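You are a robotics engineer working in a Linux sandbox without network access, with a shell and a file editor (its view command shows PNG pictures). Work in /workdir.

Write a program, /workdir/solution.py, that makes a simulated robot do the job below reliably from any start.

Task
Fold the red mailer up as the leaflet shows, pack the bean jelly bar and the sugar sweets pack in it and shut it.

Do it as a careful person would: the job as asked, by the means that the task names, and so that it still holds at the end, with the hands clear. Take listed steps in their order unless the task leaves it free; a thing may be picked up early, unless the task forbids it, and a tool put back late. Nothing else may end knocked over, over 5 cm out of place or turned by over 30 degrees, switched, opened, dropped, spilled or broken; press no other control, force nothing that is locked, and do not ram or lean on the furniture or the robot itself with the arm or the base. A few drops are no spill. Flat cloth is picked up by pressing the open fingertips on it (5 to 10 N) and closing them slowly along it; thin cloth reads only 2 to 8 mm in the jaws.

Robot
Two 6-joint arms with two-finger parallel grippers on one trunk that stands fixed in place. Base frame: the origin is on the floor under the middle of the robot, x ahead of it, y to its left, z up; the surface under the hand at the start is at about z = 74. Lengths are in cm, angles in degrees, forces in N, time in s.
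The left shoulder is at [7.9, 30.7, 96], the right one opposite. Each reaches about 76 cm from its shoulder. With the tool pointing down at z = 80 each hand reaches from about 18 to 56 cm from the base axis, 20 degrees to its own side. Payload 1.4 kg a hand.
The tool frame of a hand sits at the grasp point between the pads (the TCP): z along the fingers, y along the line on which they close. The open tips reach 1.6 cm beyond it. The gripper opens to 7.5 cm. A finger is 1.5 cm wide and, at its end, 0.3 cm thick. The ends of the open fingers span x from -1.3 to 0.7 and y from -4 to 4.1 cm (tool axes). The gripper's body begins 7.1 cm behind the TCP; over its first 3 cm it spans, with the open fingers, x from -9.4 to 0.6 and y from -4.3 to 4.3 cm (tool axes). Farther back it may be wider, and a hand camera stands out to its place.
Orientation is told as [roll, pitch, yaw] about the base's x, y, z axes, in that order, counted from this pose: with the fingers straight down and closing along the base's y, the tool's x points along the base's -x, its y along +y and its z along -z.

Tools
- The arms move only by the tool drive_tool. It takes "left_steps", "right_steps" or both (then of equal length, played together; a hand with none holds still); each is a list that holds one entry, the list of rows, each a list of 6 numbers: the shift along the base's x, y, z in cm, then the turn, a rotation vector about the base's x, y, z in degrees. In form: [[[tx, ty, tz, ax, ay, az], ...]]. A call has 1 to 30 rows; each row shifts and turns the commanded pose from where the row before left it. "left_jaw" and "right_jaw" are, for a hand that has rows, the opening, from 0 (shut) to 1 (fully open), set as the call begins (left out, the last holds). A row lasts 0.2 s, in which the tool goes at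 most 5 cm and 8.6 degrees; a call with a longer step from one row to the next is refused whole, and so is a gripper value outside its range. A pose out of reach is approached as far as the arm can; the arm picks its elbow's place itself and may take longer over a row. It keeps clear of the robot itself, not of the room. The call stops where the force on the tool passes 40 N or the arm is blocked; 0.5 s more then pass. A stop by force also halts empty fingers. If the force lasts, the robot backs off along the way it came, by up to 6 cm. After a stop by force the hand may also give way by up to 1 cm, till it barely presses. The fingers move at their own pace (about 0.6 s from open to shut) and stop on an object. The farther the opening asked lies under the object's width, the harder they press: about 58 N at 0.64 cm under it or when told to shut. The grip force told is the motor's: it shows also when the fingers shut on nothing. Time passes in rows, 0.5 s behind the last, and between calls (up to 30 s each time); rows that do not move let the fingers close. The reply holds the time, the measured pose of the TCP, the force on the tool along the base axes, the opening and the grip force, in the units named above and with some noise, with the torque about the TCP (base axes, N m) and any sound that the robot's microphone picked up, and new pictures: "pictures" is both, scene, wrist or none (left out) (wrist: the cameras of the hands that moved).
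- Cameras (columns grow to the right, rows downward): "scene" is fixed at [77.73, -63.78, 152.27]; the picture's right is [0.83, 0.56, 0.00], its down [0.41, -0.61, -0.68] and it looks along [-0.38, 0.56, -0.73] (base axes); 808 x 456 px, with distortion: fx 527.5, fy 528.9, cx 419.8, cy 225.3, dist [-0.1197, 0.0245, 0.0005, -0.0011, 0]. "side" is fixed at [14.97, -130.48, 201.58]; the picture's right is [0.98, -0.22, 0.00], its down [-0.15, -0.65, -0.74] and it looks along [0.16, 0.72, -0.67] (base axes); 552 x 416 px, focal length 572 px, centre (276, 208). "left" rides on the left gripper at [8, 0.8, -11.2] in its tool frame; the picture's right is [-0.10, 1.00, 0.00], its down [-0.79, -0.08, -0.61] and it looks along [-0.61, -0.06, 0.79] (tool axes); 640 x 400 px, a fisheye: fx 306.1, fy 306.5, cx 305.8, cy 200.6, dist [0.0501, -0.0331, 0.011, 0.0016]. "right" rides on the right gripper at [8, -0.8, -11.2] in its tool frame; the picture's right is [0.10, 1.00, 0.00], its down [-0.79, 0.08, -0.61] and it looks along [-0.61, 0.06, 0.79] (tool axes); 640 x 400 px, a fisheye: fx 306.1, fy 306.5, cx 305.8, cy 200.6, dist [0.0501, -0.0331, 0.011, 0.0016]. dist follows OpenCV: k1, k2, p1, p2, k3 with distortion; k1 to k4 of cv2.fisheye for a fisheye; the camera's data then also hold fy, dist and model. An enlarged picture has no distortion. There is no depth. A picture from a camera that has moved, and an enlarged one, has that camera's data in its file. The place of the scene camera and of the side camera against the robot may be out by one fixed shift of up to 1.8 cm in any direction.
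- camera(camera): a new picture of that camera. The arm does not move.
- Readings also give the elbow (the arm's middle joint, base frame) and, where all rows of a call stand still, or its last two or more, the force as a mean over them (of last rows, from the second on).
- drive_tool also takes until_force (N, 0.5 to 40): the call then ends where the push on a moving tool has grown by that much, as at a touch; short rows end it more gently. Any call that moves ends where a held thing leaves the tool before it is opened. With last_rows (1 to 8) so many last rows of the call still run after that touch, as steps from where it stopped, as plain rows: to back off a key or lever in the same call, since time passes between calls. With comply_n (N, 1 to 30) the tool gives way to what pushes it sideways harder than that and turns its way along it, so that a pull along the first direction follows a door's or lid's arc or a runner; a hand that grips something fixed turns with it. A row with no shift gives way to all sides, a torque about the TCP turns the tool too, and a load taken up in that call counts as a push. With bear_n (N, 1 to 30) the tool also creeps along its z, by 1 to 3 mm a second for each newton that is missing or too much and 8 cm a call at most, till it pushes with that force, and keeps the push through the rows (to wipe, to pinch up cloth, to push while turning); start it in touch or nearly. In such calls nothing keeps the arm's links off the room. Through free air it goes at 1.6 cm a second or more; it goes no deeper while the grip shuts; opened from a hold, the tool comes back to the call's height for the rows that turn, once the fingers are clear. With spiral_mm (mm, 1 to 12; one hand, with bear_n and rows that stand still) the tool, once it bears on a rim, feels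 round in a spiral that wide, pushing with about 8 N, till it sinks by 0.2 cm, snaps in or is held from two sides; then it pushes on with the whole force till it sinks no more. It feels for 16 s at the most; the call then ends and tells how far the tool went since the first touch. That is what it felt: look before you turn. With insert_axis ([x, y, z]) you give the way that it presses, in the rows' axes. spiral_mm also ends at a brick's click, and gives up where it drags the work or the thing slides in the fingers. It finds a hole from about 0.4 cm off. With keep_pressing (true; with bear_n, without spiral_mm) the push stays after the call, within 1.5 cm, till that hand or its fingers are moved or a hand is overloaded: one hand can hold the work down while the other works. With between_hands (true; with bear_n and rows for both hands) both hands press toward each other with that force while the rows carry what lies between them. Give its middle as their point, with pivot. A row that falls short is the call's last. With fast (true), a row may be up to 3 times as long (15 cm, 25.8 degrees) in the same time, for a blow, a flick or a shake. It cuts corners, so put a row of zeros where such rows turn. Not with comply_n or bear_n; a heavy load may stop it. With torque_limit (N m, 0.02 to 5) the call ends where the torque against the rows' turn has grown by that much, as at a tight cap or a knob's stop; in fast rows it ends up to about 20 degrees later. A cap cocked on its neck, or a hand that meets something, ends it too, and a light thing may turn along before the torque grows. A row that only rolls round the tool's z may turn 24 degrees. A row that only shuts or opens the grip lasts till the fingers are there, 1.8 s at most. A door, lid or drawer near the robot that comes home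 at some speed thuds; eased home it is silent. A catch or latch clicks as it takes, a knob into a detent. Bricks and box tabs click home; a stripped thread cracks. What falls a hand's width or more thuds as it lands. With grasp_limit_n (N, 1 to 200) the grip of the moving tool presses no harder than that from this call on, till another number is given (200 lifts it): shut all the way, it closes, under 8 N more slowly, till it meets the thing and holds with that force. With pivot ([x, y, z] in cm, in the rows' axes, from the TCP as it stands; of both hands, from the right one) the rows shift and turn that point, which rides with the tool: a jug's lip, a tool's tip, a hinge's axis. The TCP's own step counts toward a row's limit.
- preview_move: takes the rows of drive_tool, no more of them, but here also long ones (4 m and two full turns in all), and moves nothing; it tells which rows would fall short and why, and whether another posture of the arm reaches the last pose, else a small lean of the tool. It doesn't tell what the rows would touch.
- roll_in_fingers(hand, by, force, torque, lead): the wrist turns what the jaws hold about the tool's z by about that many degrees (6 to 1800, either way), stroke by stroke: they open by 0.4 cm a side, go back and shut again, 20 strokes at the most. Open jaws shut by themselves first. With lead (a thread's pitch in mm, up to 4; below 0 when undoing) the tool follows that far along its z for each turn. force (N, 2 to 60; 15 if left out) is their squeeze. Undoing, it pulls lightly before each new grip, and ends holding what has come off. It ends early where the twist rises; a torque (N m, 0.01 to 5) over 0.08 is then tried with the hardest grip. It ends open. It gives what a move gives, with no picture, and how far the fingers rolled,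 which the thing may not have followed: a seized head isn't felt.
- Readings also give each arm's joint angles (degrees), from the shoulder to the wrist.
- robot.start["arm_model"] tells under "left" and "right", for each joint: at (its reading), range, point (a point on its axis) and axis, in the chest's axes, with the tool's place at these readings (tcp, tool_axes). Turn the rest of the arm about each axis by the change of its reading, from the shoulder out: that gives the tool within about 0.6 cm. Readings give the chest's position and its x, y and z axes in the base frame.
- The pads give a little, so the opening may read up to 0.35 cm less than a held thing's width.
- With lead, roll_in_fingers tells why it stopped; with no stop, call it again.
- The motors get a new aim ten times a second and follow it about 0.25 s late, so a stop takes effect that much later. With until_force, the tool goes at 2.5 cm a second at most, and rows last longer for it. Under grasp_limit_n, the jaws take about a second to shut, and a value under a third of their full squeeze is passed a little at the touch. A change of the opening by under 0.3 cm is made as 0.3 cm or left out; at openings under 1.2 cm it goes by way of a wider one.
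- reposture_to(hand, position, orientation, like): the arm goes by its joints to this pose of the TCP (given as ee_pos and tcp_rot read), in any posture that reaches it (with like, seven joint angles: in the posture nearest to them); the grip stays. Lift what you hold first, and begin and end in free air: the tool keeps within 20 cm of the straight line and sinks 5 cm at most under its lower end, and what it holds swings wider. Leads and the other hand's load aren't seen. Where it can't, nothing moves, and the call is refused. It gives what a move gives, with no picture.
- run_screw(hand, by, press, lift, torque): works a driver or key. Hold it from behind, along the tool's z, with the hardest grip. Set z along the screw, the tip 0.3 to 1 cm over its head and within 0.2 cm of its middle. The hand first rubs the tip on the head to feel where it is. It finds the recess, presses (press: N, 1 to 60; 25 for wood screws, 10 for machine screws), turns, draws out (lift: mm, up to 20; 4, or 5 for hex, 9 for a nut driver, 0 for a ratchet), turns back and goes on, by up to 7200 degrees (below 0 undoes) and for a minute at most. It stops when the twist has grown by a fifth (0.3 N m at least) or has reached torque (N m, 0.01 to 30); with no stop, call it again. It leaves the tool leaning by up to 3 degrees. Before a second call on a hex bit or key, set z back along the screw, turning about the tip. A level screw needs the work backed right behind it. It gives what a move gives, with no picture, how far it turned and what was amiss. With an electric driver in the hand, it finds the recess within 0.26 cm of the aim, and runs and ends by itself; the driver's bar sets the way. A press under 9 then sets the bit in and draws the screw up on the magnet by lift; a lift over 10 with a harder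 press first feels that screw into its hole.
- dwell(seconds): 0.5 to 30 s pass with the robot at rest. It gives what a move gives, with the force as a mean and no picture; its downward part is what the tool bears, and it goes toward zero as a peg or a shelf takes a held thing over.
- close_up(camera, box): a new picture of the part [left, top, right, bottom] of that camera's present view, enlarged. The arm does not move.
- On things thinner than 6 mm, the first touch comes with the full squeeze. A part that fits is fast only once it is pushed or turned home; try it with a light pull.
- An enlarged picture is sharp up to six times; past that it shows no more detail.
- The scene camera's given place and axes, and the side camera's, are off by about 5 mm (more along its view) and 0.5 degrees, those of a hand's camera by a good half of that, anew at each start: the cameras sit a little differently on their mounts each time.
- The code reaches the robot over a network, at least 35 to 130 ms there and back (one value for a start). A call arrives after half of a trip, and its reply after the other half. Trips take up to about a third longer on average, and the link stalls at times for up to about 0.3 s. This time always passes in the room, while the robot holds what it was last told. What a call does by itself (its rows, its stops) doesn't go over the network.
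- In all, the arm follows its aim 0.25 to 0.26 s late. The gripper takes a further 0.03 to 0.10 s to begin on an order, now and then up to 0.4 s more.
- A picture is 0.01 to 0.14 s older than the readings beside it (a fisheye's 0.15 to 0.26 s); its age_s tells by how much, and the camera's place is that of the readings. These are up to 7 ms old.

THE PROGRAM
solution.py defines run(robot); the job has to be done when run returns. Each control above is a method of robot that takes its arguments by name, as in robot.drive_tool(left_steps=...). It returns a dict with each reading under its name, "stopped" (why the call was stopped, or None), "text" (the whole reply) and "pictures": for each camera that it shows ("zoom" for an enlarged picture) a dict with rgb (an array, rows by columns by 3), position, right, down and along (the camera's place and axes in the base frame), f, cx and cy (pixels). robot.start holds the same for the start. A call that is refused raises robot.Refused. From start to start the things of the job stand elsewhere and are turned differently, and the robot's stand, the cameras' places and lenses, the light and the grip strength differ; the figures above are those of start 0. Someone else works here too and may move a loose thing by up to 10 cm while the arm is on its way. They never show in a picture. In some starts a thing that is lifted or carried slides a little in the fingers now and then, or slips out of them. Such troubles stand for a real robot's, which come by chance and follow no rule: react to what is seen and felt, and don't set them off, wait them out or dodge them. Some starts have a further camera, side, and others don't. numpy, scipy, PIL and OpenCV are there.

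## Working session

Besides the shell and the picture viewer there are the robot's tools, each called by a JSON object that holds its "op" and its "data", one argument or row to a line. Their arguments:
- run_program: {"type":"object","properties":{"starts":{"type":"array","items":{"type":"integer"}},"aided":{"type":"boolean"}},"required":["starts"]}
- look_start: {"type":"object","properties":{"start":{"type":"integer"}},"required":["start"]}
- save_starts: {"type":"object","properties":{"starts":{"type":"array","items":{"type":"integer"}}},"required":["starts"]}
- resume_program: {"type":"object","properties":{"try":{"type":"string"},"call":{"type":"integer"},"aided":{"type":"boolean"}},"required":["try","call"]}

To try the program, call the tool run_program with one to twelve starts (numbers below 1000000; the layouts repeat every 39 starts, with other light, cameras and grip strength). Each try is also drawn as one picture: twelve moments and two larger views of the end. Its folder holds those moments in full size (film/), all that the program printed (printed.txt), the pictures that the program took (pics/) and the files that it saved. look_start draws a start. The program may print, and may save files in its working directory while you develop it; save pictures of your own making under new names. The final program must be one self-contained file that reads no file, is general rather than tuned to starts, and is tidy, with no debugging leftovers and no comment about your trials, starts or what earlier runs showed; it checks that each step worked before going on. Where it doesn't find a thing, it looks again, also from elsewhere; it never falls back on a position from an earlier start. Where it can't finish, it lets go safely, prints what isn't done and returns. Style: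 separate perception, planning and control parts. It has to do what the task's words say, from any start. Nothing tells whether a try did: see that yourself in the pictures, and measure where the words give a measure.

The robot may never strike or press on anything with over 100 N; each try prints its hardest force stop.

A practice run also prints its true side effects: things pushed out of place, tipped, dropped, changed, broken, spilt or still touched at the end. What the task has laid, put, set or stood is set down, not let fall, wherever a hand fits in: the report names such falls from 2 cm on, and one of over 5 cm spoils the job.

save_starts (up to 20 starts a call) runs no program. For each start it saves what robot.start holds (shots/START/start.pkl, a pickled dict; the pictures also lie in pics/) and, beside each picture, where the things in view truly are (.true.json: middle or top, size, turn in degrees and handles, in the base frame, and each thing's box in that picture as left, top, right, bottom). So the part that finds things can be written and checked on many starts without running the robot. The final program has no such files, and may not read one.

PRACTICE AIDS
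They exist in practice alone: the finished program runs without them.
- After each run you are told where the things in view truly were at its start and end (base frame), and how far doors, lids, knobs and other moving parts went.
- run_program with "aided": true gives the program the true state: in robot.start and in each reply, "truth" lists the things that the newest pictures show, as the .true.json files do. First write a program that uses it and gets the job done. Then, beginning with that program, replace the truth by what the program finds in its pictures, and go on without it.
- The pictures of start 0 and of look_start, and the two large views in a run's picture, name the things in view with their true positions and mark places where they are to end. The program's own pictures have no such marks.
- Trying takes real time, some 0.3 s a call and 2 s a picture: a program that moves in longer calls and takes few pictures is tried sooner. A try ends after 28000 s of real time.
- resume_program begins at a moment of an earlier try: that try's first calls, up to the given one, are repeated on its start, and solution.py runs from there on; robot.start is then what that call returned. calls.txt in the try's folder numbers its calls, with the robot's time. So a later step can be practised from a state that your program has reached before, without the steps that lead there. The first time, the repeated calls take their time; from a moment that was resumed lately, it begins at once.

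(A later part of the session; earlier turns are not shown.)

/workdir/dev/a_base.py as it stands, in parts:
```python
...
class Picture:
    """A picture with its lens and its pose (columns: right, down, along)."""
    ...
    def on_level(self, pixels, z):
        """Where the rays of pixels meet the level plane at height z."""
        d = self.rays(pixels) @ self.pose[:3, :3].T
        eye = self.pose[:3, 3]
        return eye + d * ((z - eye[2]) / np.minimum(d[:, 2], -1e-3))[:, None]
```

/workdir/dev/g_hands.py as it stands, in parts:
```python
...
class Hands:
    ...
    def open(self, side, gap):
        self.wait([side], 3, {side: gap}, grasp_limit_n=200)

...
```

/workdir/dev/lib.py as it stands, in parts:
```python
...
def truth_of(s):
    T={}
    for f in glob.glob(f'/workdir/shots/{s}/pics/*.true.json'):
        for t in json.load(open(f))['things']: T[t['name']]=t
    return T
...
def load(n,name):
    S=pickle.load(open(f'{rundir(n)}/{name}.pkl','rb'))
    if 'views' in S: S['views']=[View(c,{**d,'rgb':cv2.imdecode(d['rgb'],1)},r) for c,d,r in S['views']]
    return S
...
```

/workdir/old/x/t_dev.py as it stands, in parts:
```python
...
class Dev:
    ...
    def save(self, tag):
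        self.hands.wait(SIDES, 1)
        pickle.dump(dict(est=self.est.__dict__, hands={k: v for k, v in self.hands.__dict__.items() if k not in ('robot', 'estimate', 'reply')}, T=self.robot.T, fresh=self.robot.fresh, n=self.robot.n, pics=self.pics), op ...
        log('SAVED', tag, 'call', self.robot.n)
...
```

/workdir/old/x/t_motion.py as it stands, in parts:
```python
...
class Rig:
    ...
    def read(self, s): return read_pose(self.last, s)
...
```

```bash
cd /workdir/dev; cat e_track.py
```

```text
# ----------------------------------------------------------------------------
# Perception: one estimate holds the errors of the arms and cameras and the
# state of the mailer, and is fitted to the card's edges in the pictures
# ----------------------------------------------------------------------------
ARM_DOUBT = np.r_[[4.0] * 6, [0.5] * 3, [0.4] * 2, [0.3] * 3, [0.25] * 3]
FIXED_DOUBT = np.r_[[0.5] * 3, [1.0] * 3]
TUNE_AT = {"left": slice(0, 17), "right": slice(17, 34), "scene": slice(34, 40), "side": slice(40, 46)}
TUNES = 46
STATES = TUNES + 3 + len(NAMES)
SHAKE = np.r_[[0.2] * 3, [0.1] * 3]
GRAIN = np.r_[0.4, 0.4, 1.5, [4.0] * len(NAMES)]


def lineage(name):
    return lineage(PANELS[name].parent) + [name] if name else []


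def edge_marks(spacing):
    """Points along the cut edges and creases: panel number, place, outward normal."""
    marks = []
    for k, panel in enumerate(PANELS.values()):
        for a, b in zip(panel.outline, np.roll(panel.outline, -1, 0)):
            count = max(1, int(round(np.linalg.norm(b - a) / spacing)))
            t = unit(b - a)
            marks += [[k, *(a + (b - a) * (i + 0.5) / count), t[1], -t[0]] for i in range(count)]
    marks = np.array(marks)
    level = np.zeros((len(marks), 1))
    return marks[:, 0].astype(int), np.hstack([marks[:, 1:3], level + CARD / 2]), np.hstack([marks[:, 3:], level])


def outline_rings(spacing):
    """Panel numbers and places of points that run round each panel."""
    rings = [[k, *point, CARD / 2] for k, panel in enumerate(PANELS.values())
             for a, b in zip(panel.outline, np.roll(panel.outline, -1, 0))
             for point in np.linspace(a, b, 1 + int(np.linalg.norm(b - a) / spacing), endpoint=False)]
    return np.array(rings)[:, 0].astype(int), np.array(rings)[:, 1:]


MARK_PANEL, MARK_POINT, MARK_NORMAL = edge_marks(0.6)
RING_PANEL, RING_POINT = outline_rings(3.0)
RING_ENDS = np.flatnonzero(np.diff(RING_PANEL)) + 1
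CARRIED_BY = np.array([[hinge in lineage(name) for hinge in NAMES] for name in NAMES])


def placed(frames, panels, points):
    """Points of the flat blank where they are now, and the axes of their panels."""
    stack = np.array([frames[name] for name in NAMES])[panels]
    return np.einsum("nij,nj->ni", stack[:, :3, :3], points) + stack[:, :3, 3], stack[:, :3, :3]


def sample(image, pixels):
    """Values of an image at a two-dimensional array of pixels."""
    pixels = pixels.astype(np.float32)
    return cv2.remap(image, pixels[..., 0], pixels[..., 1], cv2.INTER_LINEAR, borderMode=cv2.BORDER_REPLICATE)


class View(Picture):
    """A picture with the readings of its moment and the measures that edges are found in."""

    def __init__(self, camera, data, reply):
        super().__init__(data)
        self.camera = camera
        self.joints = {side: read_joints(reply, side) for side in SIDES}
        self.gaps = {side: reply[side + "_finger_gap"] for side in SIDES}
        if camera in SIDES:
            self.mount = inverse(read_pose(reply, camera)) @ self.pose
        smooth = cv2.GaussianBlur(self.rgb.astype(np.float32), (0, 0), 0.7)
        red, rest = smooth[..., 0], smooth[..., 1:].max(2)
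        self.redness = (red - rest) / (red + rest + 12.0)
        self.shade = np.log(smooth[..., 1] + 8.0)


class Estimate:
    """The mailer's state is a shift and a turn on the table and the angle of each panel."""

    def __init__(self):
        self.tune = np.zeros(TUNES)
        self.pose = on_table(38.0, 0.0, 0.0)
        self.angles = dict.fromkeys(NAMES, 0.0)
        self.cov = np.diag(np.r_[ARM_DOUBT, ARM_DOUBT, FIXED_DOUBT, FIXED_DOUBT, 0.1 * GRAIN] ** 2)

    # -- the arms and cameras as they truly stand
    def footing(self, side, tune):
        t = tune[TUNE_AT[side]]
        return frame(None, t[6:9]) @ turn_about(vec(35.0, 0.0, TABLE), vec(t[9], t[10], 0.0))

    def tool(self, side, joints, tune=None):
        tune = self.tune if tune is None else tune
        return self.footing(side, tune) @ forward(side, joints + tune[TUNE_AT[side]][:6])[0]

    def joints_for(self, side, tool):
        """The joint readings at which the tool truly has this pose, and their slack."""
        q, slack = backward(side, inverse(self.footing(side, self.tune)) @ tool)
        q = q - self.tune[TUNE_AT[side]][:6]
        return q, min(slack, backward(side, forward(side, q)[0])[1], q[2] - FOREARM_BEND - 10.0)

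    def eye(self, view, tune=None):
        tune = self.tune if tune is None else tune
        t = tune[TUNE_AT[view.camera]][-6:]
        given = view.mount if view.camera in SIDES else view.pose
        pose = frame(rotvec(t[:3]) @ given[:3, :3], given[:3, 3] + t[3:])
        return self.tool(view.camera, view.joints[view.camera], tune) @ pose if view.camera in SIDES else pose

    def screening_balls(self, view):
        balls = []
        for side in SIDES:
            own = robot_balls(side, self.tool(side, view.joints[side]), view.gaps[side])
            balls.append(own[:HAND.stop - 5] if side == view.camera else own)
        return np.vstack(balls)

    def eye_twists(self, view):
        """Turn (radians) and shift of a camera for a unit of each of its errors."""
        back = inverse(self.eye(view))
        twists = np.zeros((6, TUNES))
        for k in range(TUNES)[TUNE_AT[view.camera]]:
            D = (self.eye(view, self.tune + 0.01 * np.eye(TUNES)[k]) @ back - np.eye(4)) / 0.01
            twists[:, k] = D[2, 1], D[0, 2], D[1, 0], *D[:3, 3]
        return twists

    # -- the mailer
    def frames(self, **changes):
        return panel_frames(self.pose, {**self.angles, **changes})

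    def moved(self, step):
        """Pose and angles after a step of the mailer's state."""
        return nudged(self.pose, *step[:3]), {name: self.angles[name] + d for name, d in zip(NAMES, step[3:])}

    def loosen(self, doubts):
        """Admit that the mailer's state may have changed by so much since it was last seen."""
        self.cov[TUNES:, TUNES:] += np.diag(doubts ** 2)

    def forget(self, index, doubt):
        self.cov[TUNES + index, :] = self.cov[:, TUNES + index] = 0.0
        self.cov[TUNES + index, TUNES + index] = doubt ** 2

    def expect(self, doubt, **angles):
        """Take some panels to stand at new angles, give or take a doubt."""
        for name, angle in angles.items():
            self.angles[name] = angle
            self.forget(3 + NAMES.index(name), doubt)

    def expect_at(self, pose, shift, yaw):
        self.pose = pose
        for index, doubt in enumerate((shift, shift, yaw)):
            self.forget(index, doubt)

    def doubts(self):
        return np.sqrt(np.diag(self.cov)[TUNES:])

    def fit(self, views, step, rounds=7):
        """Fit the state to the card's edges, from a step that is about right; returns the share of edges matched."""
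        size = STATES + 6 * len(views)
        prior = np.diag(np.r_[np.zeros(STATES), np.tile(SHAKE, len(views)) ** -2.0])
        prior[:STATES, :STATES] = np.linalg.inv(self.cov)
        spread = np.linalg.inv(prior + np.diag(np.r_[np.zeros(TUNES), GRAIN ** -2.0, np.zeros(size - STATES)]))
        twists = [self.eye_twists(view) for view in views]
        screens = [self.screening_balls(view) for view in views]
        x = np.r_[np.zeros(TUNES), step, np.zeros(size - STATES)]
        for turn in range(rounds):
            frames = panel_frames(*self.moved(x[TUNES:STATES]))
            rows, offsets, widths = [], [], []
            for k, view in enumerate(views):
                own = slice(STATES + 6 * k, STATES + 6 * k + 6)
                eye = self.eye(view, self.tune + x[:TUNES])
                eye = frame(rotvec(x[own][:3]) @ eye[:3, :3], eye[:3, 3] + x[own][3:])
                edges = Edges(view, eye, frames, screens[k])
                J = np.zeros((len(edges.points), size))
                J[:, :TUNES] = -edges.wrench @ twists[k]
                J[:, TUNES:STATES] = edges.mailer_slopes(self.pose[:3, 3] + (*x[TUNES:TUNES + 2], 0.0), frames)
                J[:, own] = -edges.slopes_about(eye[:3, 3])
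                doubt = np.sqrt(np.sum((J @ spread) * J, axis=1))
                width = np.clip(2.5 * doubt, 3.0, 70.0) * 0.55 ** turn + 2.5
                rows.append(J), widths.append(width), offsets.append(edges.search(width))
            J, offset, width = (np.concatenate(part) for part in (rows, offsets, widths))
            found = np.isfinite(offset)
            offset = np.nan_to_num(offset)
            step = np.zeros(size)
            for _ in range(6):
                weight = found / (1 + ((offset - J @ step) / (0.3 * width)) ** 2) ** 2 / (0.4 * width) ** 2
                information = prior + J.T @ (J * weight[:, None])
                step = np.linalg.solve(information, J.T @ (weight * offset) - prior @ x)
            x += step
        self.pose, self.angles = self.moved(x[TUNES:STATES])
        self.tune = self.tune + x[:TUNES]
        self.cov = np.linalg.inv(information)[:STATES, :STATES]
        return float(np.sum(found & (np.abs(offset - J @ step) < 1.5)) / max(len(found), 30))


class Edges:
    """The card's edges that a camera should see, for one state of the mailer."""

    def __init__(self, view, eye, frames, screens):
        self.view = view
        middle, axes = placed(frames, MARK_PANEL, MARK_POINT)
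        outward = np.einsum("nij,nj->ni", axes, MARK_NORMAL)
        face, origin = axes[:, :, 2], eye[:3, 3]
        reach = np.linalg.norm(middle - origin, axis=1)
        rays = (middle - origin) / reach[:, None]
        across = np.cross(rays, np.cross(outward, face))
        across /= np.linalg.norm(across, axis=1)[:, None] + 1e-9
        across *= np.sign(np.sum(across * outward, axis=1))[:, None]
        points = middle + face * (CARD / 2 * np.sign(np.sum(across * face, axis=1)))[:, None]
        pixels = view.project(points, eye)
        keep = ((pixels > 5).all(1) & (pixels < [view.width - 6, view.height - 6]).all(1)
                & (rays @ eye[:3, 2] > 0.3))
        keep[keep] = ~hidden_by_robot(origin, rays[keep], reach[keep], screens, 0.3)
        index = np.flatnonzero(keep)
        probe = np.maximum(4.0 * reach[index] / view.focal[0], 0.45)[:, None] * across[index]
        inner = middle[index] - 0.1 * outward[index] - origin
        outer = points[index] + probe - origin
        both = np.vstack([inner, outer])
        first, _ = cast_on_card(origin, both / np.linalg.norm(both, axis=1)[:, None], frames)
        seen = first[:len(index)] == MARK_PANEL[index]
        index = index[seen & (first[len(index):] < 0)]
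        self.panel, self.points, self.pixels = MARK_PANEL[index], points[index], pixels[index]
        slope = np.stack([view.project(self.points + 0.01 * axis, eye) - self.pixels for axis in np.eye(3)], 2) / 0.01
        along = np.einsum("nij,nj->ni", slope, np.cross(outward, face)[index])
        normal = np.column_stack([along[:, 1], -along[:, 0]]) / (np.linalg.norm(along, axis=1)[:, None] + 1e-9)
        self.normal = normal * np.sign(np.einsum("ni,nij,nj->n", normal, slope, across[index]))[:, None]
        push = np.einsum("ni,nij->nj", self.normal, slope)
        self.wrench = np.hstack([np.cross(self.points, push), push])

    def slopes_about(self, centre):
        """Pixels that each edge moves for a degree about each axis through a point, and for a cm along it."""
        push = self.wrench[:, 3:]
        return np.hstack([np.radians(np.cross(self.points - centre, push)), push])

    def mailer_slopes(self, origin, frames):
        columns = [self.slopes_about(origin)[:, [3, 4, 2]]]
        for k, (name, panel) in enumerate(PANELS.items()):
            axis, point = frames[name][:3, :3] @ panel.axis, apply(frames[name], panel.point)
            turn = np.radians(self.wrench @ np.r_[axis, np.cross(point, axis)])
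            columns.append((turn * CARRIED_BY[self.panel, k])[:, None])
        return np.hstack(columns)

    def search(self, width):
        """How far along its normal each edge lies in the picture (nan: not found)."""
        if not len(width):
            return np.zeros(0)
        half = np.ceil(width.max()) + 3.0
        s = np.arange(-half, half + 0.1, 0.5)
        lines = self.pixels[:, None] + s[None, :, None] * self.normal[:, None]
        red, shade = sample(self.view.redness, lines), sample(self.view.shade, lines)
        inside, outside = red[:, :-12], red[:, 12:]
        likely = (inside > 0.25) & (inside - outside > 0.17) & (shade[:, 12:] - shade[:, :-12] > 0.1)
        steep = shade[:, 7:-5] - shade[:, 5:-7] + red[:, 5:-7] - red[:, 7:-5]
        s = s[6:-6]
        score = steep * likely * np.exp(-0.5 * (s / width[:, None]) ** 2) * (np.abs(s) <= width[:, None])
        best = np.clip(score.argmax(1), 1, len(s) - 2)
        rows = np.arange(len(best))
        a, b, c = (steep[rows, best + k] for k in (-1, 0, 1))
        fine = np.clip(0.25 * (a - c) / np.minimum(a - 2 * b + c, -1e-6), -0.25, 0.25)
        return np.where(score.max(1) > 0.03, s[best] + fine, np.nan)


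class Silhouettes:
    """The red of some views, coarsely, to try states of the mailer against: +1 red, -1 not red, 0 hidden."""
    SHRINK = 4

    def __init__(self, estimate, views):
        self.estimate, self.views = estimate, views
        self.eyes = [estimate.eye(view) for view in views]
        self.signs = [self.sign_map(view, eye) for view, eye in zip(views, self.eyes)]

    def sign_map(self, view, eye):
        size = view.width // self.SHRINK, view.height // self.SHRINK
        cropped = view.redness[:size[1] * self.SHRINK, :size[0] * self.SHRINK]
        red = cv2.resize(np.clip((cropped - 0.27) / 0.06, -1.0, 1.0), size, interpolation=cv2.INTER_AREA)
        grid = np.stack(np.meshgrid(np.arange(size[0]), np.arange(size[1])), -1)
        rays = view.rays((grid + 0.5) * self.SHRINK - 0.5) @ eye[:3, :3].T
        screens = self.estimate.screening_balls(view)
        hidden = hidden_by_robot(eye[:3, 3], rays, np.full(len(rays), 300.0), screens, 0.3).reshape(red.shape)
        return np.where(hidden, np.maximum(red, 0.0), red)

    def covered(self, points):
        """The signs of each view that an outline covers."""
        for view, eye, signs in zip(self.views, self.eyes, self.signs):
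            pixels = (view.project(points, eye) + 0.5) / self.SHRINK - 0.5
            mask = np.zeros(signs.shape, np.uint8)
            for ring in np.split(np.round(np.clip(pixels, -1e3, 1e3) * 16).astype(np.int32), RING_ENDS):
                cv2.fillPoly(mask, [ring], 1, shift=4)
            yield signs[mask > 0]

    def outline(self, step):
        return placed(panel_frames(*self.estimate.moved(step)), RING_PANEL, RING_POINT)[0]

    def score(self, points):
        return float(sum(signs.sum() for signs in self.covered(points)))

    def misfit(self):
        """The share of the estimated outline that shows no card."""
        signs = np.concatenate(list(self.covered(self.outline(0.0 * GRAIN))))
        return float((np.sum(signs < -0.5) + 50.0) / (np.sum(np.abs(signs) > 0.5) + 50.0))

    def climb(self, step, doubts):
        """The best step of the mailer's state near a given one, changing one value at a time; and its score."""
        home, best = step, self.score(self.outline(step))
        free = np.flatnonzero(doubts > 0.7 * GRAIN)
        for spans in (np.linspace(-2.5, 2.5, 11), (-1.0, -0.5, -0.2, 0.2, 0.5, 1.0), (-0.3, -0.1, 0.1, 0.3)):
            for k in free:
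                for trial in step + np.outer(spans, np.eye(len(step))[k] * doubts[k]):
                    score = self.score(self.outline(trial)) - 8.0 * np.sum(((trial - home) / doubts) ** 2)
                    if score > best:
                        step, best = trial, score
        return step, best

    def search(self, reach, turn):
        """The best place of the mailer on a grid about where it is thought to be."""
        pose = self.estimate.pose
        shape = apply(inverse(pose), self.outline(0.0 * GRAIN))
        places = [(x, y, yaw) for x in np.arange(-reach[0], reach[0] + 0.1, 4.0)
                  for y in np.arange(-reach[1], reach[1] + 0.1, 4.0) for yaw in np.arange(-turn, turn + 0.1, 15.0)]
        best = max(places, key=lambda place: self.score(apply(nudged(pose, *place), shape)))
        return np.r_[best, np.zeros(len(NAMES))]


# ----------------------------------------------------------------------------
# Perception of the things to pack: their sketches are matched in a view from above
# ----------------------------------------------------------------------------
TABLE_GREY = 190.0


def colour_measures(rgb):
    """Brightness and two colour contrasts, in which light and colour cast are mere offsets."""
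    red, green, blue = np.log(rgb.astype(np.float32) + 12.0).transpose(2, 0, 1)
    return np.dstack([green, 2.0 * (red - green), 2.0 * (blue - green)])


def sketch_of(item, yaw, cell):
    """An item's print, turned, as a template with no mean, and the part of the template that counts."""
    half = int(np.ceil((np.hypot(*item.size[:2]) / 2 + 0.8) / cell))
    ticks = (np.arange(3 * (2 * half + 1)) - 3 * half - 1) * cell / 3
    x, y = (np.stack(np.meshgrid(ticks, ticks), -1) @ rotvec(EZ * yaw)[:2, :2]).transpose(2, 0, 1)
    rgb = np.full((*x.shape, 3), TABLE_GREY, np.float32)
    for shape, colour in item.sketch:
        if len(shape) == 3:
            rgb[np.hypot(x - shape[0], y - shape[1]) < shape[2]] = colour
        else:
            rgb[(x > shape[0]) & (y > shape[1]) & (x < shape[2]) & (y < shape[3])] = colour
    counts = ((np.abs(x) < item.size[0] / 2 + 0.3) & (np.abs(y) < item.size[1] / 2 + 0.1))[1::3, 1::3]
    template = colour_measures(cv2.GaussianBlur(rgb, (0, 0), 0.3 * 3 / cell)[1::3, 1::3])
    template = (template - template[counts].mean(0)) * counts[..., None]
    return template / np.linalg.norm(template), counts.astype(np.float32)


def match_sketch(item, top, yaws, cell):
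    """The best (likeness, column, row, yaw) of an item's print in a view from above."""
    found = []
    for yaw in yaws:
        template, counts = sketch_of(item, yaw, cell)
        sums, squares = cv2.filter2D(top, -1, counts), cv2.filter2D(np.sum(top ** 2, axis=2), -1, counts)
        spread = squares - np.sum(sums ** 2, axis=2) / counts.sum()
        overlap = sum(cv2.filter2D(top[..., k], -1, template[..., k]) for k in range(3))
        likeness = overlap / np.sqrt(np.maximum(spread, 0.0) + 0.003 * counts.sum())
        row, column = np.unravel_index(likeness.argmax(), likeness.shape)
        found.append((float(likeness[row, column]), column, row, yaw))
    return max(found)


def find_item(item, estimate, view, centre, reach, level=TABLE):
    """How like the item the best place within reach of a centre is, and the item's pose there."""
    eye, yaws = estimate.eye(view), np.arange(0.0, 360.0, 10.0)
    for cell in (0.4, 0.1):
        fine = cell / 2
        ticks = np.arange(-reach - 8.0, reach + 8.0, fine)
        grid = np.stack(np.meshgrid(centre[0] + ticks, centre[1] + ticks, [level + item.size[2]]), -1)[:, :, 0]
        pixels = view.project(grid, eye)
        rgb = sample(view.rgb, pixels).astype(np.float32)
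        rgb[((pixels < 0) | (pixels > [view.width - 1, view.height - 1])).any(2)] = TABLE_GREY
        top = colour_measures(cv2.GaussianBlur(rgb, (0, 0), 0.3 / fine)[::2, ::2])
        likeness, column, row, yaw = match_sketch(item, top, yaws, cell)
        centre, reach, yaws = grid[2 * row, 2 * column], 1.0, yaw + np.arange(-7.5, 7.6, 1.5)
    return likeness, flat_pose(centre[0], centre[1], level, yaw)
```

```bash
cd /workdir/dev; sed -n 308,385p f_plan.py; cat ../tmp/x1.py; cat ../tmp/dry.py | head -80
```

```text
class Push:
    """The shut fingertips take a flap round its crease, pressing on a spot of its outer face."""

    def __init__(self, hinge, spot, strength, keys, touched=None):
        """Keys are rows of (angle, lean in x, lean in y, bearing of the hand's camera)."""
        self.hinge, self.spot, self.keys, self.touched = hinge, vec(*spot, 0.0), np.array(keys), touched or hinge
        panel = PANELS[hinge]
        self.force = strength / np.linalg.norm(np.cross(self.spot - panel.point, panel.axis))

    def goal(self, pose, side, angles, angle, load=0.0):
        flap = own_frames(side, angles, **{self.hinge: angle})[self.touched]
        x, y, bearing = (np.interp(angle, self.keys[:, 0], self.keys[:, k]) for k in (1, 2, 3))
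        along = vec(x, y, -1.0)
        overhang = np.tan(np.arcsin(np.clip(-unit(along) @ flap[:3, 2], 0.0, 0.7)))
        place = apply(flap, self.spot - (BALL_RADIUS + 2.3 * overhang) * EZ)
        return Stage(pose, side).goal(place, along, (sind(bearing), -cosd(bearing), 0.0), BALL,
                                      load * self.force * flap[:3, 2])


# -- holds that keep the mailer in place
def hold_on_back_wall(pose, side):
    return Stage(pose, side).goal((4.0, 12.0, CARD), (-0.8, -0.68, -1.0), (1.0, -0.14, 0.0))


def hold_on_floor(pose, side):
    return Stage(pose, side).goal((4.15, -0.8, CARD), (-0.15, 0.42, -1.0), (-0.36, -0.93, 0.0))


def hold_at_ears(pose, side, out):
    """The fingertips on the floor with the ends of both ears between them."""
    return Stage(pose, side).goal((EAR_X + out, 0.5, CARD), (0.0, 0.62, -1.0), FRONTWARD, TIP + 0.5 * EX)


def hold_behind(pose, side):
    """The fingertips on the table as a stop behind the back wall."""
    return Stage(pose, side).goal((3.0, HALF_DEPTH + 0.8, 0.0), (-0.8, -0.35, -1.0), EX)


# -- front wall, back wall and ears
EAR_PUSH = {
    "front": Push("front_earR", (14.9, -9.8), YIELD["ear"],
                  [(-15, -0.1, 0.35, -62), (70, -0.7, 0.31, -48), (156, -1.04, -0.05, -55)]),
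    "back": Push("back_earR", (14.9, 9.8), YIELD["ear"],
                 [(-15, -0.9, -0.07, -33), (70, -1.0, 0.1, -62), (156, -1.0, 0.65, -80)])}
WALL_PUSH = {
    "front": Push("front", (9.0, -11.6), 16.0, [(40, -0.5, 0.35, 90), (100, -0.5, 0.2, 90)]),
    "back": Push("back", (12.8, 17.0), 14.0, [(40, -0.9, -0.07, -33), (100, -0.9, 0.1, -45)], "wingR")}


def floor_flap(pose, side, front=0.0):
    """The floor and the front wall as one flap."""
    length = np.hypot(2 * HALF_DEPTH + WALL * cosd(front), WALL * sind(front))
    return Flap(Stage(pose, side), (2.6, HALF_DEPTH, 0.0), -EY, length, YIELD["back"], -EX, OPENING)


def front_grip(pose, side, floor, front, load=0.0):
    """The grip on the front wall. Under load it bears the back crease on the table while the front one bends."""
    wall = panel_frames(pose, {"floor": floor, "front": front})["front"]
    goal = Stage(wall, side).goal((3.2, -10.9, CARD / 2), EY, EX, GRASP)
    foot = apply(inverse(goal.pose) @ pose, PANELS["back"].point)
    return goal.giving(-load * YIELD["front"] / (2 * HALF_DEPTH * cosd(min(floor, 60.0))) * EZ, point=foot)


def within_reach(floor, front):
    """Angles that put the grip on the front wall at the same place, with the hand no steeper than the arm allows."""
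    excess = max(floor + front - 80.0, 0.0) * (floor > 20.0)
    return floor + 0.32 * excess, front - 1.32 * excess


def lowering_route(pose, side, floor, front):
    """The raised floor is brought down by its front wall, which stays upright, so that the lid comes up."""
    lifted, lowered = frame(None, 0.4 * EZ) @ pose, frame(None, 0.4 * EZ) @ LOWERING_POSE
    route = [front_grip(blend(lifted, lowered, s), side, *within_reach(floor + (52.0 - floor) * s, front))
             for s in (0.0, 0.25, 0.5, 0.75, 1.0)]
    return route + [front_grip(LOWERING_POSE, side, 52.0 * (1.0 - s), max(10.0 + 80.0 * s, front), 1.0)
                    for s in (0.1, 0.25, 0.5, 0.75, 1.0)]
OPT['resume']=('/workdir/runs/071_start0/S0173.pkl','bend the back')
def raise_floor(self,count):
    side,hands='right',self.hands
    self.press("left", hold_on_back_wall, shift=(5.0, 5.0, 2.6))
    self.come_to(side, OPENING, lambda: floor_flap(self.pose, side, self.angle("front")).wedge()[:2])
    flap = floor_flap(self.pose, side, self.angle("front") + 8.0)
    g=flap.goal(2.5,45.,3.);hands.move({side:g},.8,hold=1);peek(self,'in',side,g,('scene','side'))
    for a in (10,20,30,40,50,60,75):
        g=flap.leaned_on(a,min(1,a/20));hands.move({side:g},1.2,hold=1);peek(self,a,side,g,('scene','side'))
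    raise Enough
Job.raise_floor=raise_floor
# dry run against a fake robot that follows its commands, with eyes that believe what is expected
import sys,os,pickle,glob,json,time
os.chdir('/workdir/tmp')
F="a_base.py b_kin.py c_model.py d_shape.py e_track.py f_plan.py g_hands.py h_eyes.py i_job.py".split()
for f in F: exec(compile(open('/workdir/dev/'+f).read(),f,'exec'))
LIMIT=1.2
class Fake:
    class Refused(Exception): pass
    def __init__(s,n):
        s.start=pickle.load(open(f'/workdir/shots/{n}/start.pkl','rb'));T={};s.n=0
        for f in glob.glob(f'/workdir/shots/{n}/pics/*.true.json'):
            for t in json.load(open(f))['things']: T[t['name']]=t
        s.T=T;s.P={x:read_pose(s.start,x) for x in SIDES};s.g={x:7.5 for x in SIDES};s.rows=0;s.out={};s.log=[]
        s.items={i:flat_pose(*T[i.name]['centre'][:2],TABLE,T[i.name]['yaw']) for i in (BAR,PACK)};s.held={}
    def reply(s,**k):
        r=dict(stopped=None,text='',t=0,**k);s.n+=1
        for x in SIDES:
            T=forward(x,JOB.hands.rest[x])[0]
            r[x+'_ee_pos']=T[:3,3];r[x+'_tcp_rot']=Rotation.from_matrix(T[:3,:3]@TOOL_DOWN.T).as_euler('xyz',degrees=True)
            r[x+'_joint angles']=np.insert(JOB.hands.rest[x],2,0);r[x+'_finger_gap']=s.g[x]
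        return r
    def drive_tool(s,**k):
        H=JOB.hands;est=H.estimate;bad={}
        f=sys._getframe(1);w=[];loc={}
        while f and f.f_code.co_name!='<module>':
            if f.f_code.co_filename=='i_job.py' and f.f_code.co_name not in('<lambda>','persist','run'): w.append((f.f_code.co_name,f.f_lineno));loc[f.f_code.co_name]=f.f_locals
            f=f.f_back
        names=[a for a,_ in w]
        n=max(len(k.get(x+'_steps',[[]])[0]) for x in SIDES);s.rows+=n
        for x in SIDES:
            if x+'_jaw' in k:
                s.g[x]=7.5*k[x+'_jaw']
                if s.g[x]==0 and 'grasp_limit_n' in k:
                    if names[0]=='take': it=loc['take']['item'];s.g[x]=it.size[1];s.held[x]=(it,inverse(s.P[x])@s.items[it])
                    else: s.g[x]={'grip_card':.25,'clamp_ears':.4}.get(names[0],.9)
                elif x in s.held: it,rel=s.held.pop(x);M=s.P[x]@rel;s.items[it]=flat_pose(M[0,3],M[1,3],TABLE,heading(M[:3,0]))
        F=est.frames();free=not any(np.any(H.lead[x]) for x in SIDES if x+'_steps' in k)
        for i in range(n):
            B={}
            for x in SIDES:
                if x+'_steps' in k:
                    row=k[x+'_steps'][0][i]
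                    assert np.linalg.norm(row[:3])<5 and np.linalg.norm(row[3:])<8.6,(row,w)
                    s.P[x]=frame(rotvec(row[3:])@s.P[x][:3,:3],s.P[x][:3,3]+row[:3])
                B[x]=robot_balls(x,s.P[x] if x+'_steps' in k else H.aim(x),s.g[x])
                if x+'_steps' in k:
                    m={'slack':backward(x,s.P[x])[1]/4,'trunk':trunk_gap(B[x])}
                    if free:
                        m['card']=card_gap(B[x][FINGERS.stop:],F,PANELS)+.5;b=B[x][FINGERS.stop:];m['table']=np.min(b[:,2]-b[:,3])-TABLE+.5
                    if names[0]=='travel': m['fcard']=card_gap(B[x],F,PANELS)+.7
                    for it,M in s.items.items():
                        if not {'take','set_aside','lay_in'}&set(names): o=it.outline(M);m['item']=min(m.get('item',9),box_gap(B[x],o.min(0),o.max(0)+2*EZ)+.5)
                    for a,v in m.items(): bad[x[0]+a]=min(v,bad.get(x[0]+a,9))
            bad['hands']=min(bad.get('hands',9),ball_gap(B['left'],B['right'])/2)
        if names[0]=='take' and 'rake_route' in open('/workdir/dev/i_job.py').read().split('\n')[w[0][1]-1]:
            L=loc['take'];M=s.items[L['item']];a=M[:3,1];s.items[L['item']]=frame(None,a*np.sign(a@(ARM_ROOT[L['side']]-M[:3,3]))*(8.7 if n>=5 else 0))@M;s.log.append('rake')
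        for a,v in bad.items():
            if v<LIMIT: key=('<'.join(f'{a}:{b}' for a,b in w[:3]),a);s.out[key]=min(round(float(v),1),s.out.get(key,9))
        r=s.reply()
        if names[0]=='seat_tabs' and 'grasp_limit_n' in k: r['text']='click'
        return r
    def dwell(s,**k): return s.reply()
def _look(self,*sides,**rival): FK.pics+=len(sides)+len(self.fixed);FK.looks+=1
def _search(self,*a,**k): m=FK.T['red mailer'];self.estimate.pose=flat_pose(*m['centre'][:2],TABLE,m['yaw'])
def _find(self,item,*a,**k): FK.pics+=1;self.places[item]=FK.items[item];return FK.items[item]
Eyes.look,Eyes.search,Eyes.find,Eyes.tune=_look,_search,_find,lambda *a:None
_J=Job.__init__
def _init(self,robot):
    global JOB;JOB=self;_J(self,robot)
Job.__init__=_init
class Enough(BaseException): pass
_p=Crew.persist
def _persist(self,what,act,done,*a,**k):
    if UNTIL and what.startswith(UNTIL): raise Enough
    def logged(c):
        if c or what.startswith(('set','turn')): FK.log.append(f'{what[:12]}#{c}')
        act(c)
    return _p(self,what,logged,done,*a,**k)
Crew.persist=_persist
_m=Mishap.__init__
```

```bash
cd /workdir; sed -n '/bend the back crease #0/,$p' runs/071_start5/log.txt | cut -c1-260
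```

```text
== [66] bend the back crease #0
== [66] turn the blank #0
[71] 119s drag:1788<logged:2347 [48.3, -7.3, 162.8] off [0.1, -0.0, 0.1]  m0.93/0.03 1s 
[80] 130s drag:1800<logged:2347 [43.1, -2.7, 162.9] off [0.2, -0.1, 0.2]  m0.89/0.03 1s 
== [80] turn the blank #1
[85] 133s drag:1788<logged:2347 [43.0, -2.7, 162.9] off [0.1, -0.0, 0.2]  m0.88/0.03 1s 
[94] 146s drag:1800<logged:2347 [36.6, -4.8, 124.0] off [0.1, -0.0, 0.2]  m0.85/0.04 1s 
== [94] turn the blank #2
[99] 148s drag:1788<logged:2347 [36.7, -4.9, 123.9] off [0.2, -0.1, 0.1]  m0.88/0.03 1s 
[104] 150s drag:1788<logged:2347 [36.7, -5.0, 124.0] off [0.2, -0.2, 0.2]  m0.87/0.03 1s 
[109] 153s drag:1788<logged:2347 [36.7, -4.8, 124.0] off [0.2, -0.0, 0.1]  m0.87/0.03 1s 
[119] 168s drag:1800<logged:2347 [34.9, -5.7, 79.7] off [0.1, -0.1, -0.2]  m0.86/0.04 1s 
== [119] turn the blank #3
[124] 171s drag:1788<logged:2347 [34.9, -5.8, 79.8] off [0.1, -0.2, 0.1]  m0.86/0.03 1s 
[131] 181s drag:1800<logged:2347 [37.1, -5.5, 58.2] off [0.2, -0.0, 0.2]  m0.88/0.04 1s 
[144] 205s tune_arms:1694<line_up:1810 [37.0, -5.5, 58.1] off [0.1, -0.1, 0.2]  m0.84/0.00 0s 
[155] 221s come_to:1605<press:1652 [37.0, -5.5, 58.1] off [-0.0, -0.1, 0.2]  m0.91/0.03 0s 
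[163] 232s come_to:1605<raise_floor:1825 [37.1, -5.5, 58.2] off [0.1, -0.0, 0.3]  m0.92/0.04 0s 
[173] 251s come_to:1605<raise_floor:1833 [37.2, -5.6, 58.7] off [0.1, -0.1, 0.2] floor=3 m0.91/0.04 0s 
  [177] ! stopped in row 8 (right hand): the force on the tool passed its limit at 41 N (the readings are from after the stop); the commanded pose is now the measured one raise_floor:1837<logged:2347
  [178] MISHAP stopped in row 8 (right hand): the force on the tool passed its limit at 41 N (the readings are from after the stop); the commanded pose is now the measured one raise_floor:1837<logged:2347<_hpersist:2348
[191] 274s _hpersist:2348<fold_walls:1884 [37.3, -5.6, 58.8] off [0.1, -0.1, 0.3]  m0.87/0.06 1s 
== [191] bend the back crease #1
[195] 277s come_to:1605<press:1652 [37.2, -5.6, 58.8] off [0.0, -0.1, 0.2]  m0.87/0.03 1s 
[203] 288s come_to:1605<raise_floor:1825 [37.4, -5.9, 58.4] off [0.1, 0.0, 0.2]  m0.92/0.05 0s 
[211] 306s come_to:1605<raise_floor:1833 [37.5, -6.0, 58.7] off [0.2, -0.1, 0.1] floor=6 m0.92/0.05 1s 
[232] 433s raise_floor:1847<logged:2347 [40.8, -4.1, 66.1] off [0.1, -0.1, 0.1] floor=80 rimL=-6(T-12) m0.91/0.04 1s 
== [232] bend the front crease #0
[236] 439s come_to:1605<grip_card:1657 [40.8, -4.3, 66.2] off [0.2, -0.4, 0.2] rimL=-6(T-12) m0.69/0.05 1s 
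[257] 594s slide_home:1872<raise_front:1865 [38.4, -0.3, -0.6] off [0.2, -0.2, -0.0] floor=0 front=87? back=62? rimL=-7(T0) innerL=4(T-0) m0.71/0.09 1s 
== [257] fold the left front ear in #0
[261] 598s come_to:1605<press:1652 [38.4, -0.2, -0.6] off [0.2, -0.1, 0.0]  m0.79/0.05 1s 
[269] 611s come_to:1605<fold:1667 [38.5, -0.4, -0.5] off [0.3, -0.3, 0.1] rimL=-9(T0) innerL=7(T-0) m0.75/0.04 0s 
[288] 629s fold:1676<fold_ear:1911 [38.5, -0.2, -0.4] off [0.3, -0.1, 0.2] front=83(T76) front_earR=-4(T-1) front_earL=78(T82) rimL=-9(T0) innerL=8(T-0) m0.71/0.09 1s 
== [288] fold the left back ear in #0
[292] 632s come_to:1605<straighten:1900 [38.3, -0.2, -0.5] off [0.0, -0.1, 0.2] front=83(T76) front_earL=78(T82) rimL=-10(T0) m0.81/0.03 1s 
[301] 642s come_to:1605<fold:1667 [38.3, -0.1, -0.5] off [0.1, -0.0, 0.1] front=79(T76) back=81 rimL=-10(T0) innerL=8(T-0) m0.87/0.03 0s 
[320] 660s fold:1676<fold_ear:1911 [38.3, -0.1, -0.5] off [0.1, 0.0, 0.1] back=80(T68) front_earL=78(T82) back_earL=79(T76) rimL=-10(T0) innerL=8(T-0) m0.59/0.05 1s 
== [320] fold the right front ear in #0
[328] 676s come_to:1605<press:1652 [38.4, -0.3, -0.6] off [0.2, -0.2, 0.0] back=68 front_earL=73(T82) rimL=-9(T0) innerL=7(T-0) m0.81/0.04 1s 
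[336] 688s come_to:1605<fold:1667 [38.4, -0.2, -0.6] off [0.2, -0.1, 0.1] front_earL=73(T82) rimL=-8(T0) innerL=7(T-0) m0.83/0.05 1s 
[355] 707s fold:1676<fold_ear:1911 [38.5, -0.3, -0.6] off [0.2, -0.1, 0.0] front_earR=80 front_earL=73(T82) rimL=-8(T0) innerL=6(T-0) m0.82/0.04 1s 
== [355] fold the right back ear in #0
[359] 713s come_to:1605<straighten:1900 [38.3, -0.2, -0.7] off [0.1, -0.1, -0.1] front=75 front_earL=73(T82) rimL=-8(T0) innerL=6(T-0) m0.79/0.04 1s 
[366] 720s come_to:1605<fold:1667 [38.3, -0.3, -0.7] off [0.1, -0.2, 0.0] back=81 front_earL=73(T82) rimL=-8(T0) m0.86/0.05 1s 
[385] 739s fold:1676<fold_ear:1911 [38.5, -0.4, -0.7] off [0.2, -0.3, -0.0] back=73 back_earR=79(T74) front_earL=73(T82) rimL=-8(T0) m0.81/0.04 1s 
== [385] raise the right side #0
[389] 742s come_to:1605<lift_side:1929 [38.4, -0.3, -0.7] off [0.1, -0.1, -0.0] back_earR=81(T74) wingR=3? front_earL=73(T82) rimL=-8(T0) m0.81/0.05 0s 
[402] 761s come_to:1605<lift_side:1938 [38.4, -0.2, -0.8] off [0.2, -0.1, -0.2] back_earR=81(T74) rimR=7 front_earL=73(T82) rimL=-7(T0) m0.76/0.05 1s 
[411] 775s lift_side:1948<logged:2347 [38.5, -0.3, -0.8] off [0.2, -0.2, -0.1] outerR=38 front_earL=73(T82) rimL=-7(T0) innerL=6(T-0) m0.80/0.07 1s 
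== [411] lock the right side #0
[415] 781s come_to:1605<straighten:1900 [38.4, -0.1, -0.7] off [0.2, 0.1, -0.0] front_earL=73(T82) rimL=-7(T0) innerL=6(T-0) m0.80/0.05 1s 
[424] 795s come_to:1605<straighten:1900 [38.4, -0.2, -0.6] off [0.1, -0.1, -0.0] front=85 back_earR=82(T74) front_earL=73(T82) rimL=-7(T0) m0.82/0.05 0s 
[436] 817s come_to:1605<clamp_ears:1954 [38.4, -0.5, -0.6] off [0.2, -0.3, 0.0] back=81 back_earR=79? outerR=32? front_earL=73(T82) back_earL=76 rimL=-7(T0) innerL=6(T-0) m0.90/0.04 1s 
[449] 837s come_to:1605<roll_side:1996 [38.5, -0.8, -0.6] off [-0.0, -0.3, -0.1] outerR=26 front_earL=86(T89) back_earL=86 rimL=-7(T0) innerL=6(T-0) m0.80/0.08 1s 
  [450] ! stopped in row 4 (right hand): the force on the tool passed its limit at 40 N (the readings are from after the stop); the commanded pose is now the measured one come_to:1608<roll_side:1996
  [451] MISHAP stopped in row 4 (right hand): the force on the tool passed its limit at 40 N (the readings are from after the stop); the commanded pose is now the measured one come_to:1608<roll_side:1996<logged:2347
[465] 856s _hpersist:2348<fold_sides:2037 [39.1, 0.1, -0.9] off [0.2, -0.0, 0.1] back_earR=82(T74) rimR=8(T5) innerR=-2(T1) front_earL=85(T73) back_earL=87(T76) rimL=-6(T0) innerL=10(T-0) m0.83/0.12 1s 
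== [465] lock the right side #1
[469] 860s come_to:1605<clamp_ears:1954 [39.1, -0.0, -1.0] off [0.2, -0.2, 0.3] back_earR=77? front_earL=83(T73) back_earL=76 rimL=-3(T0) innerL=5(T-0) m0.91/0.04 1s 
[482] 881s come_to:1605<roll_side:1996 [39.4, -0.3, -0.1] off [0.3, -0.2, -0.1] front=82(T87) back=84 front_earR=83(T79) front_earL=86 back_earL=86 innerL=5(T-0) m0.80/0.08 1s 
  [483] ! stopped in row 4 (right hand): the force on the tool passed its limit at 49 N (the readings are from after the stop); the commanded pose is now the measured one come_to:1608<roll_side:1996
  [484] MISHAP stopped in row 4 (right hand): the force on the tool passed its limit at 49 N (the readings are from after the stop); the commanded pose is now the measured one come_to:1608<roll_side:1996<logged:2347
[498] 902s _hpersist:2348<fold_sides:2037 [39.6, 0.1, -0.7] off [0.3, -0.0, 0.1] back=80? back_earR=80(T74) rimR=11(T5) innerR=-3(T1) front_earL=85(T68) back_earL=85(T76) innerL=6(T-0) m0.84/0.12 1s BAD
== [498] lock the right side #2
[502] 906s come_to:1605<clamp_ears:1954 [39.5, -0.0, -0.7] off [0.1, -0.2, 0.0] back_earR=75? rimR=5? innerR=1 front_earL=69 back_earL=76 rimL=1 innerL=0 m0.90/0.04 1s 
[515] 927s come_to:1605<roll_side:1996 [39.7, -0.4, -0.3] off [0.2, -0.2, 0.1] front=82(T86) back=84 outerR=29 front_earL=86 back_earL=86 m0.83/0.08 1s 
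  [516] ! stopped in row 4 (right hand): the force on the tool passed its limit at 45 N (the readings are from after the stop); the commanded pose is now the measured one come_to:1608<roll_side:1996
  [517] MISHAP stopped in row 4 (right hand): the force on the tool passed its limit at 45 N (the readings are from after the stop); the commanded pose is now the measured one come_to:1608<roll_side:1996<logged:2347
[531] 948s _hpersist:2348<fold_sides:2037 [40.1, 0.6, -0.3] off [0.3, -0.1, 0.3] back=79? back_earR=77(T74) front_earL=85(T66) back_earL=84(T76) m0.84/0.12 1s BAD
END 531 calls 947.6 s; real 1224 cpu 54
```

```bash
cd /workdir; cat > tmp/q.py <<'E'
exec(open('/workdir/dev/lib.py').read())
import re
L=[]
for s in sorted(int(d) for d in os.listdir('/workdir/shots')):
    T=truth_of(s)
    for n,t in T.items():
        if 'leaf' in n.lower() or 'instr' in n.lower():
            L.append((s,n,t.get('centre'),t.get('size'),t.get('yaw')))
for l in L[:45]: print(l)
print(set(n for s in (0,1,2) for n in truth_of(s)))
E
python3 tmp/q.py; ls runs/072_start0/pics | head -40
```

```text
{'sugar sweets pack', 'red mailer left wall top', 'red mailer lid', 'bean jelly bar', 'red mailer right front ear', 'red mailer left front ear', 'red mailer', 'red mailer left outer wall', 'red mailer right inner wall', 'red mailer right wall top', 'red mailer front wall', 'red mailer right lid wing', 'red mailer right outer wall', 'red mailer back wall', 'red mailer inside', 'red mailer left inner wall', 'red mailer left back ear', 'red mailer right back ear'}
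206_right.json
206_right.png
208_zoom.json
208_zoom.png
209_zoom.json
209_zoom.png
210_left.json
210_left.png
215_zoom.json
215_zoom.png
216_zoom.json
216_zoom.png
217_right.json
217_right.png
222_zoom.json
222_zoom.png
223_zoom.json
223_zoom.png
225_zoom.json
225_zoom.png
226_zoom.json
226_zoom.png
228_zoom.json
228_zoom.png
229_zoom.json
229_zoom.png
231_zoom.json
231_zoom.png
232_zoom.json
232_zoom.png
234_zoom.json
234_zoom.png
235_zoom.json
235_zoom.png
237_zoom.json
237_zoom.png
238_zoom.json
238_zoom.png
241_zoom.json
241_zoom.png
```

View /workdir/start0/pics/000_side.png

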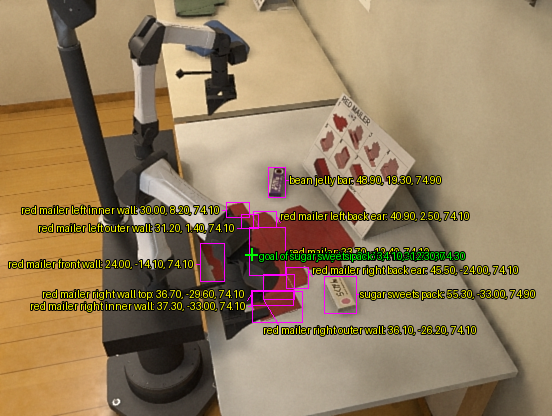

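```bash
cd /workdir; cat runs/072_start0/log.txt | cut -c1-220; python3 - <<'E'
from PIL import Image
a=Image.open('/workdir/runs/072_start0/pics/234_zoom.png');b=Image.open('/workdir/runs/072_start0/pics/235_zoom.png');print(a.size,b.size)
W=Image.new('RGB',(a.width+b.width,max(a.height,b.height)));W.paste(a,(0,0));W.paste(b,(a.width,0));W.save('/workdir/tmp/a.png')
E
```

```text
== [173] bend the back crease #0
[177] 358s come_to:1605<press:1652 [37.5, -5.0, 57.8] off [0.3, -0.1, 0.2] floor=2 front=39 m0.83/0.02 1s 
[183] 368s come_to:1605<raise_floor:2378 [37.6, -4.8, 57.9] off [0.4, 0.1, 0.4]  m0.80/0.03 1s 
[189] in [37.2, -4.9, 57.5] front=37 floor=3 miss [0.2, -0.1, -0.1] F [-0.9, -1.4, 1.5] plan [0.0, 0.0, 0.0]
[192] 10 [37.2, -4.9, 57.6] floor=7 miss [0.1, -0.2, -0.2] F [0.1, -1.0, -2.6] plan [-0.0, 0.2, 1.3]
[195] 20 [37.2, -4.9, 57.6] floor=17 miss [0.1, -0.3, -0.4] F [-0.1, -0.9, -3.4] plan [-0.0, 0.9, 2.4]
[198] 30 [37.2, -4.9, 57.5] outerL=-2 front=39 back=-2 lid=2 floor=25 miss [0.1, -0.2, -0.4] F [1.0, -0.4, -5.1] plan [-0.0, 1.3, 2.3]
[201] 40 [37.2, -4.9, 57.6] front=54 miss [0.3, 0.9, 0.6] F [3.2, -1.1, -4.4] plan [0.0, 1.7, 2.0]
[204] 50 [37.2, -4.9, 57.5] outerL=0 front=82 back=0 miss [0.2, 0.6, 0.3] F [1.0, -2.8, -1.8] plan [-0.0, 2.0, 1.7]
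[207] 60 [37.2, -4.9, 57.6] front=42 floor=4 miss [-0.2, -0.9, -0.7] F [-1.2, -1.2, 0.0] plan [0.0, 2.3, 1.3]
[210] 75 [37.2, -4.9, 57.6]  miss [-0.0, -1.3, -1.2] F [-2.5, -3.2, -0.3] plan [-0.0, 2.5, 0.7]
END 210 calls 386.3 s; real 49 cpu 3
(808, 455) (552, 416)
```

View /workdir/tmp/a.png

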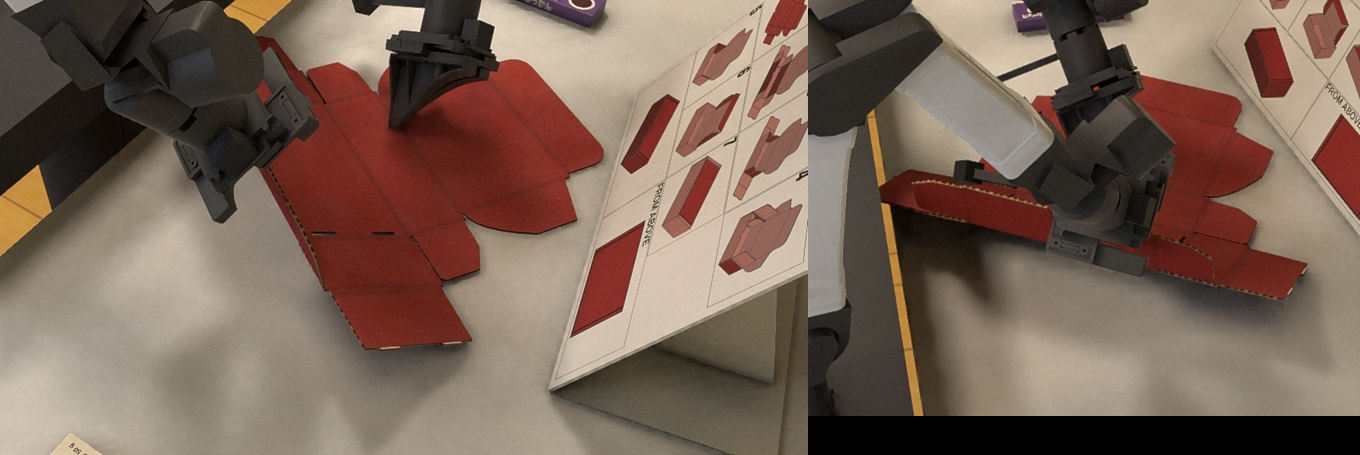

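```bash
cd /workdir; cat > tmp/q.py <<'E'
exec(open('/workdir/dev/lib.py').read())
def pic(p):
    d=json.load(open(p+'.json'));d['rgb']=np.array(Image.open(p+'.png').convert('RGB'));return d
d=json.load(open('/workdir/runs/072_start0/pics/235_zoom.json'));print(d)
S=pickle.load(open('/workdir/shots/0/start.pkl','rb'))
P={k:Picture(v) for k,v in S['pictures'].items()}
for z in (74,78,80,83,86,89.5):
    print(z,P['side'].on_level([(176,130),(205,352),(105,355)],z).round(1).tolist())
Image.fromarray(cv2.resize(P['scene'].rgb[0:300,0:500],None,fx=2.5,fy=2.5)).save('/workdir/tmp/a.png')
E
python3 tmp/q.py
```

```text
{'position': [14.97, -130.48, 201.58], 'right': [0.9755, -0.22, 0.0], 'down': [-0.1474, -0.6538, -0.7422], 'along': [0.1632, 0.724, -0.6702], 'f': 1626.1, 'cx': 327.2, 'cy': 171.0, 'age_s': 0.124}
74 [[17.8, 60.5, 74.0], [15.7, -43.2, 74.0], [-9.7, -38.4, 74.0]]
78 [[17.7, 54.5, 78.0], [15.7, -45.9, 78.0], [-8.9, -41.3, 78.0]]
80 [[17.7, 51.5, 80.0], [15.7, -47.3, 80.0], [-8.5, -42.7, 80.0]]
83 [[17.6, 47.0, 83.0], [15.6, -49.3, 83.0], [-8.0, -44.9, 83.0]]
86 [[17.5, 42.6, 86.0], [15.6, -51.4, 86.0], [-7.4, -47.0, 86.0]]
89.5 [[17.5, 37.3, 89.5], [15.6, -53.8, 89.5], [-6.7, -49.6, 89.5]]
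```

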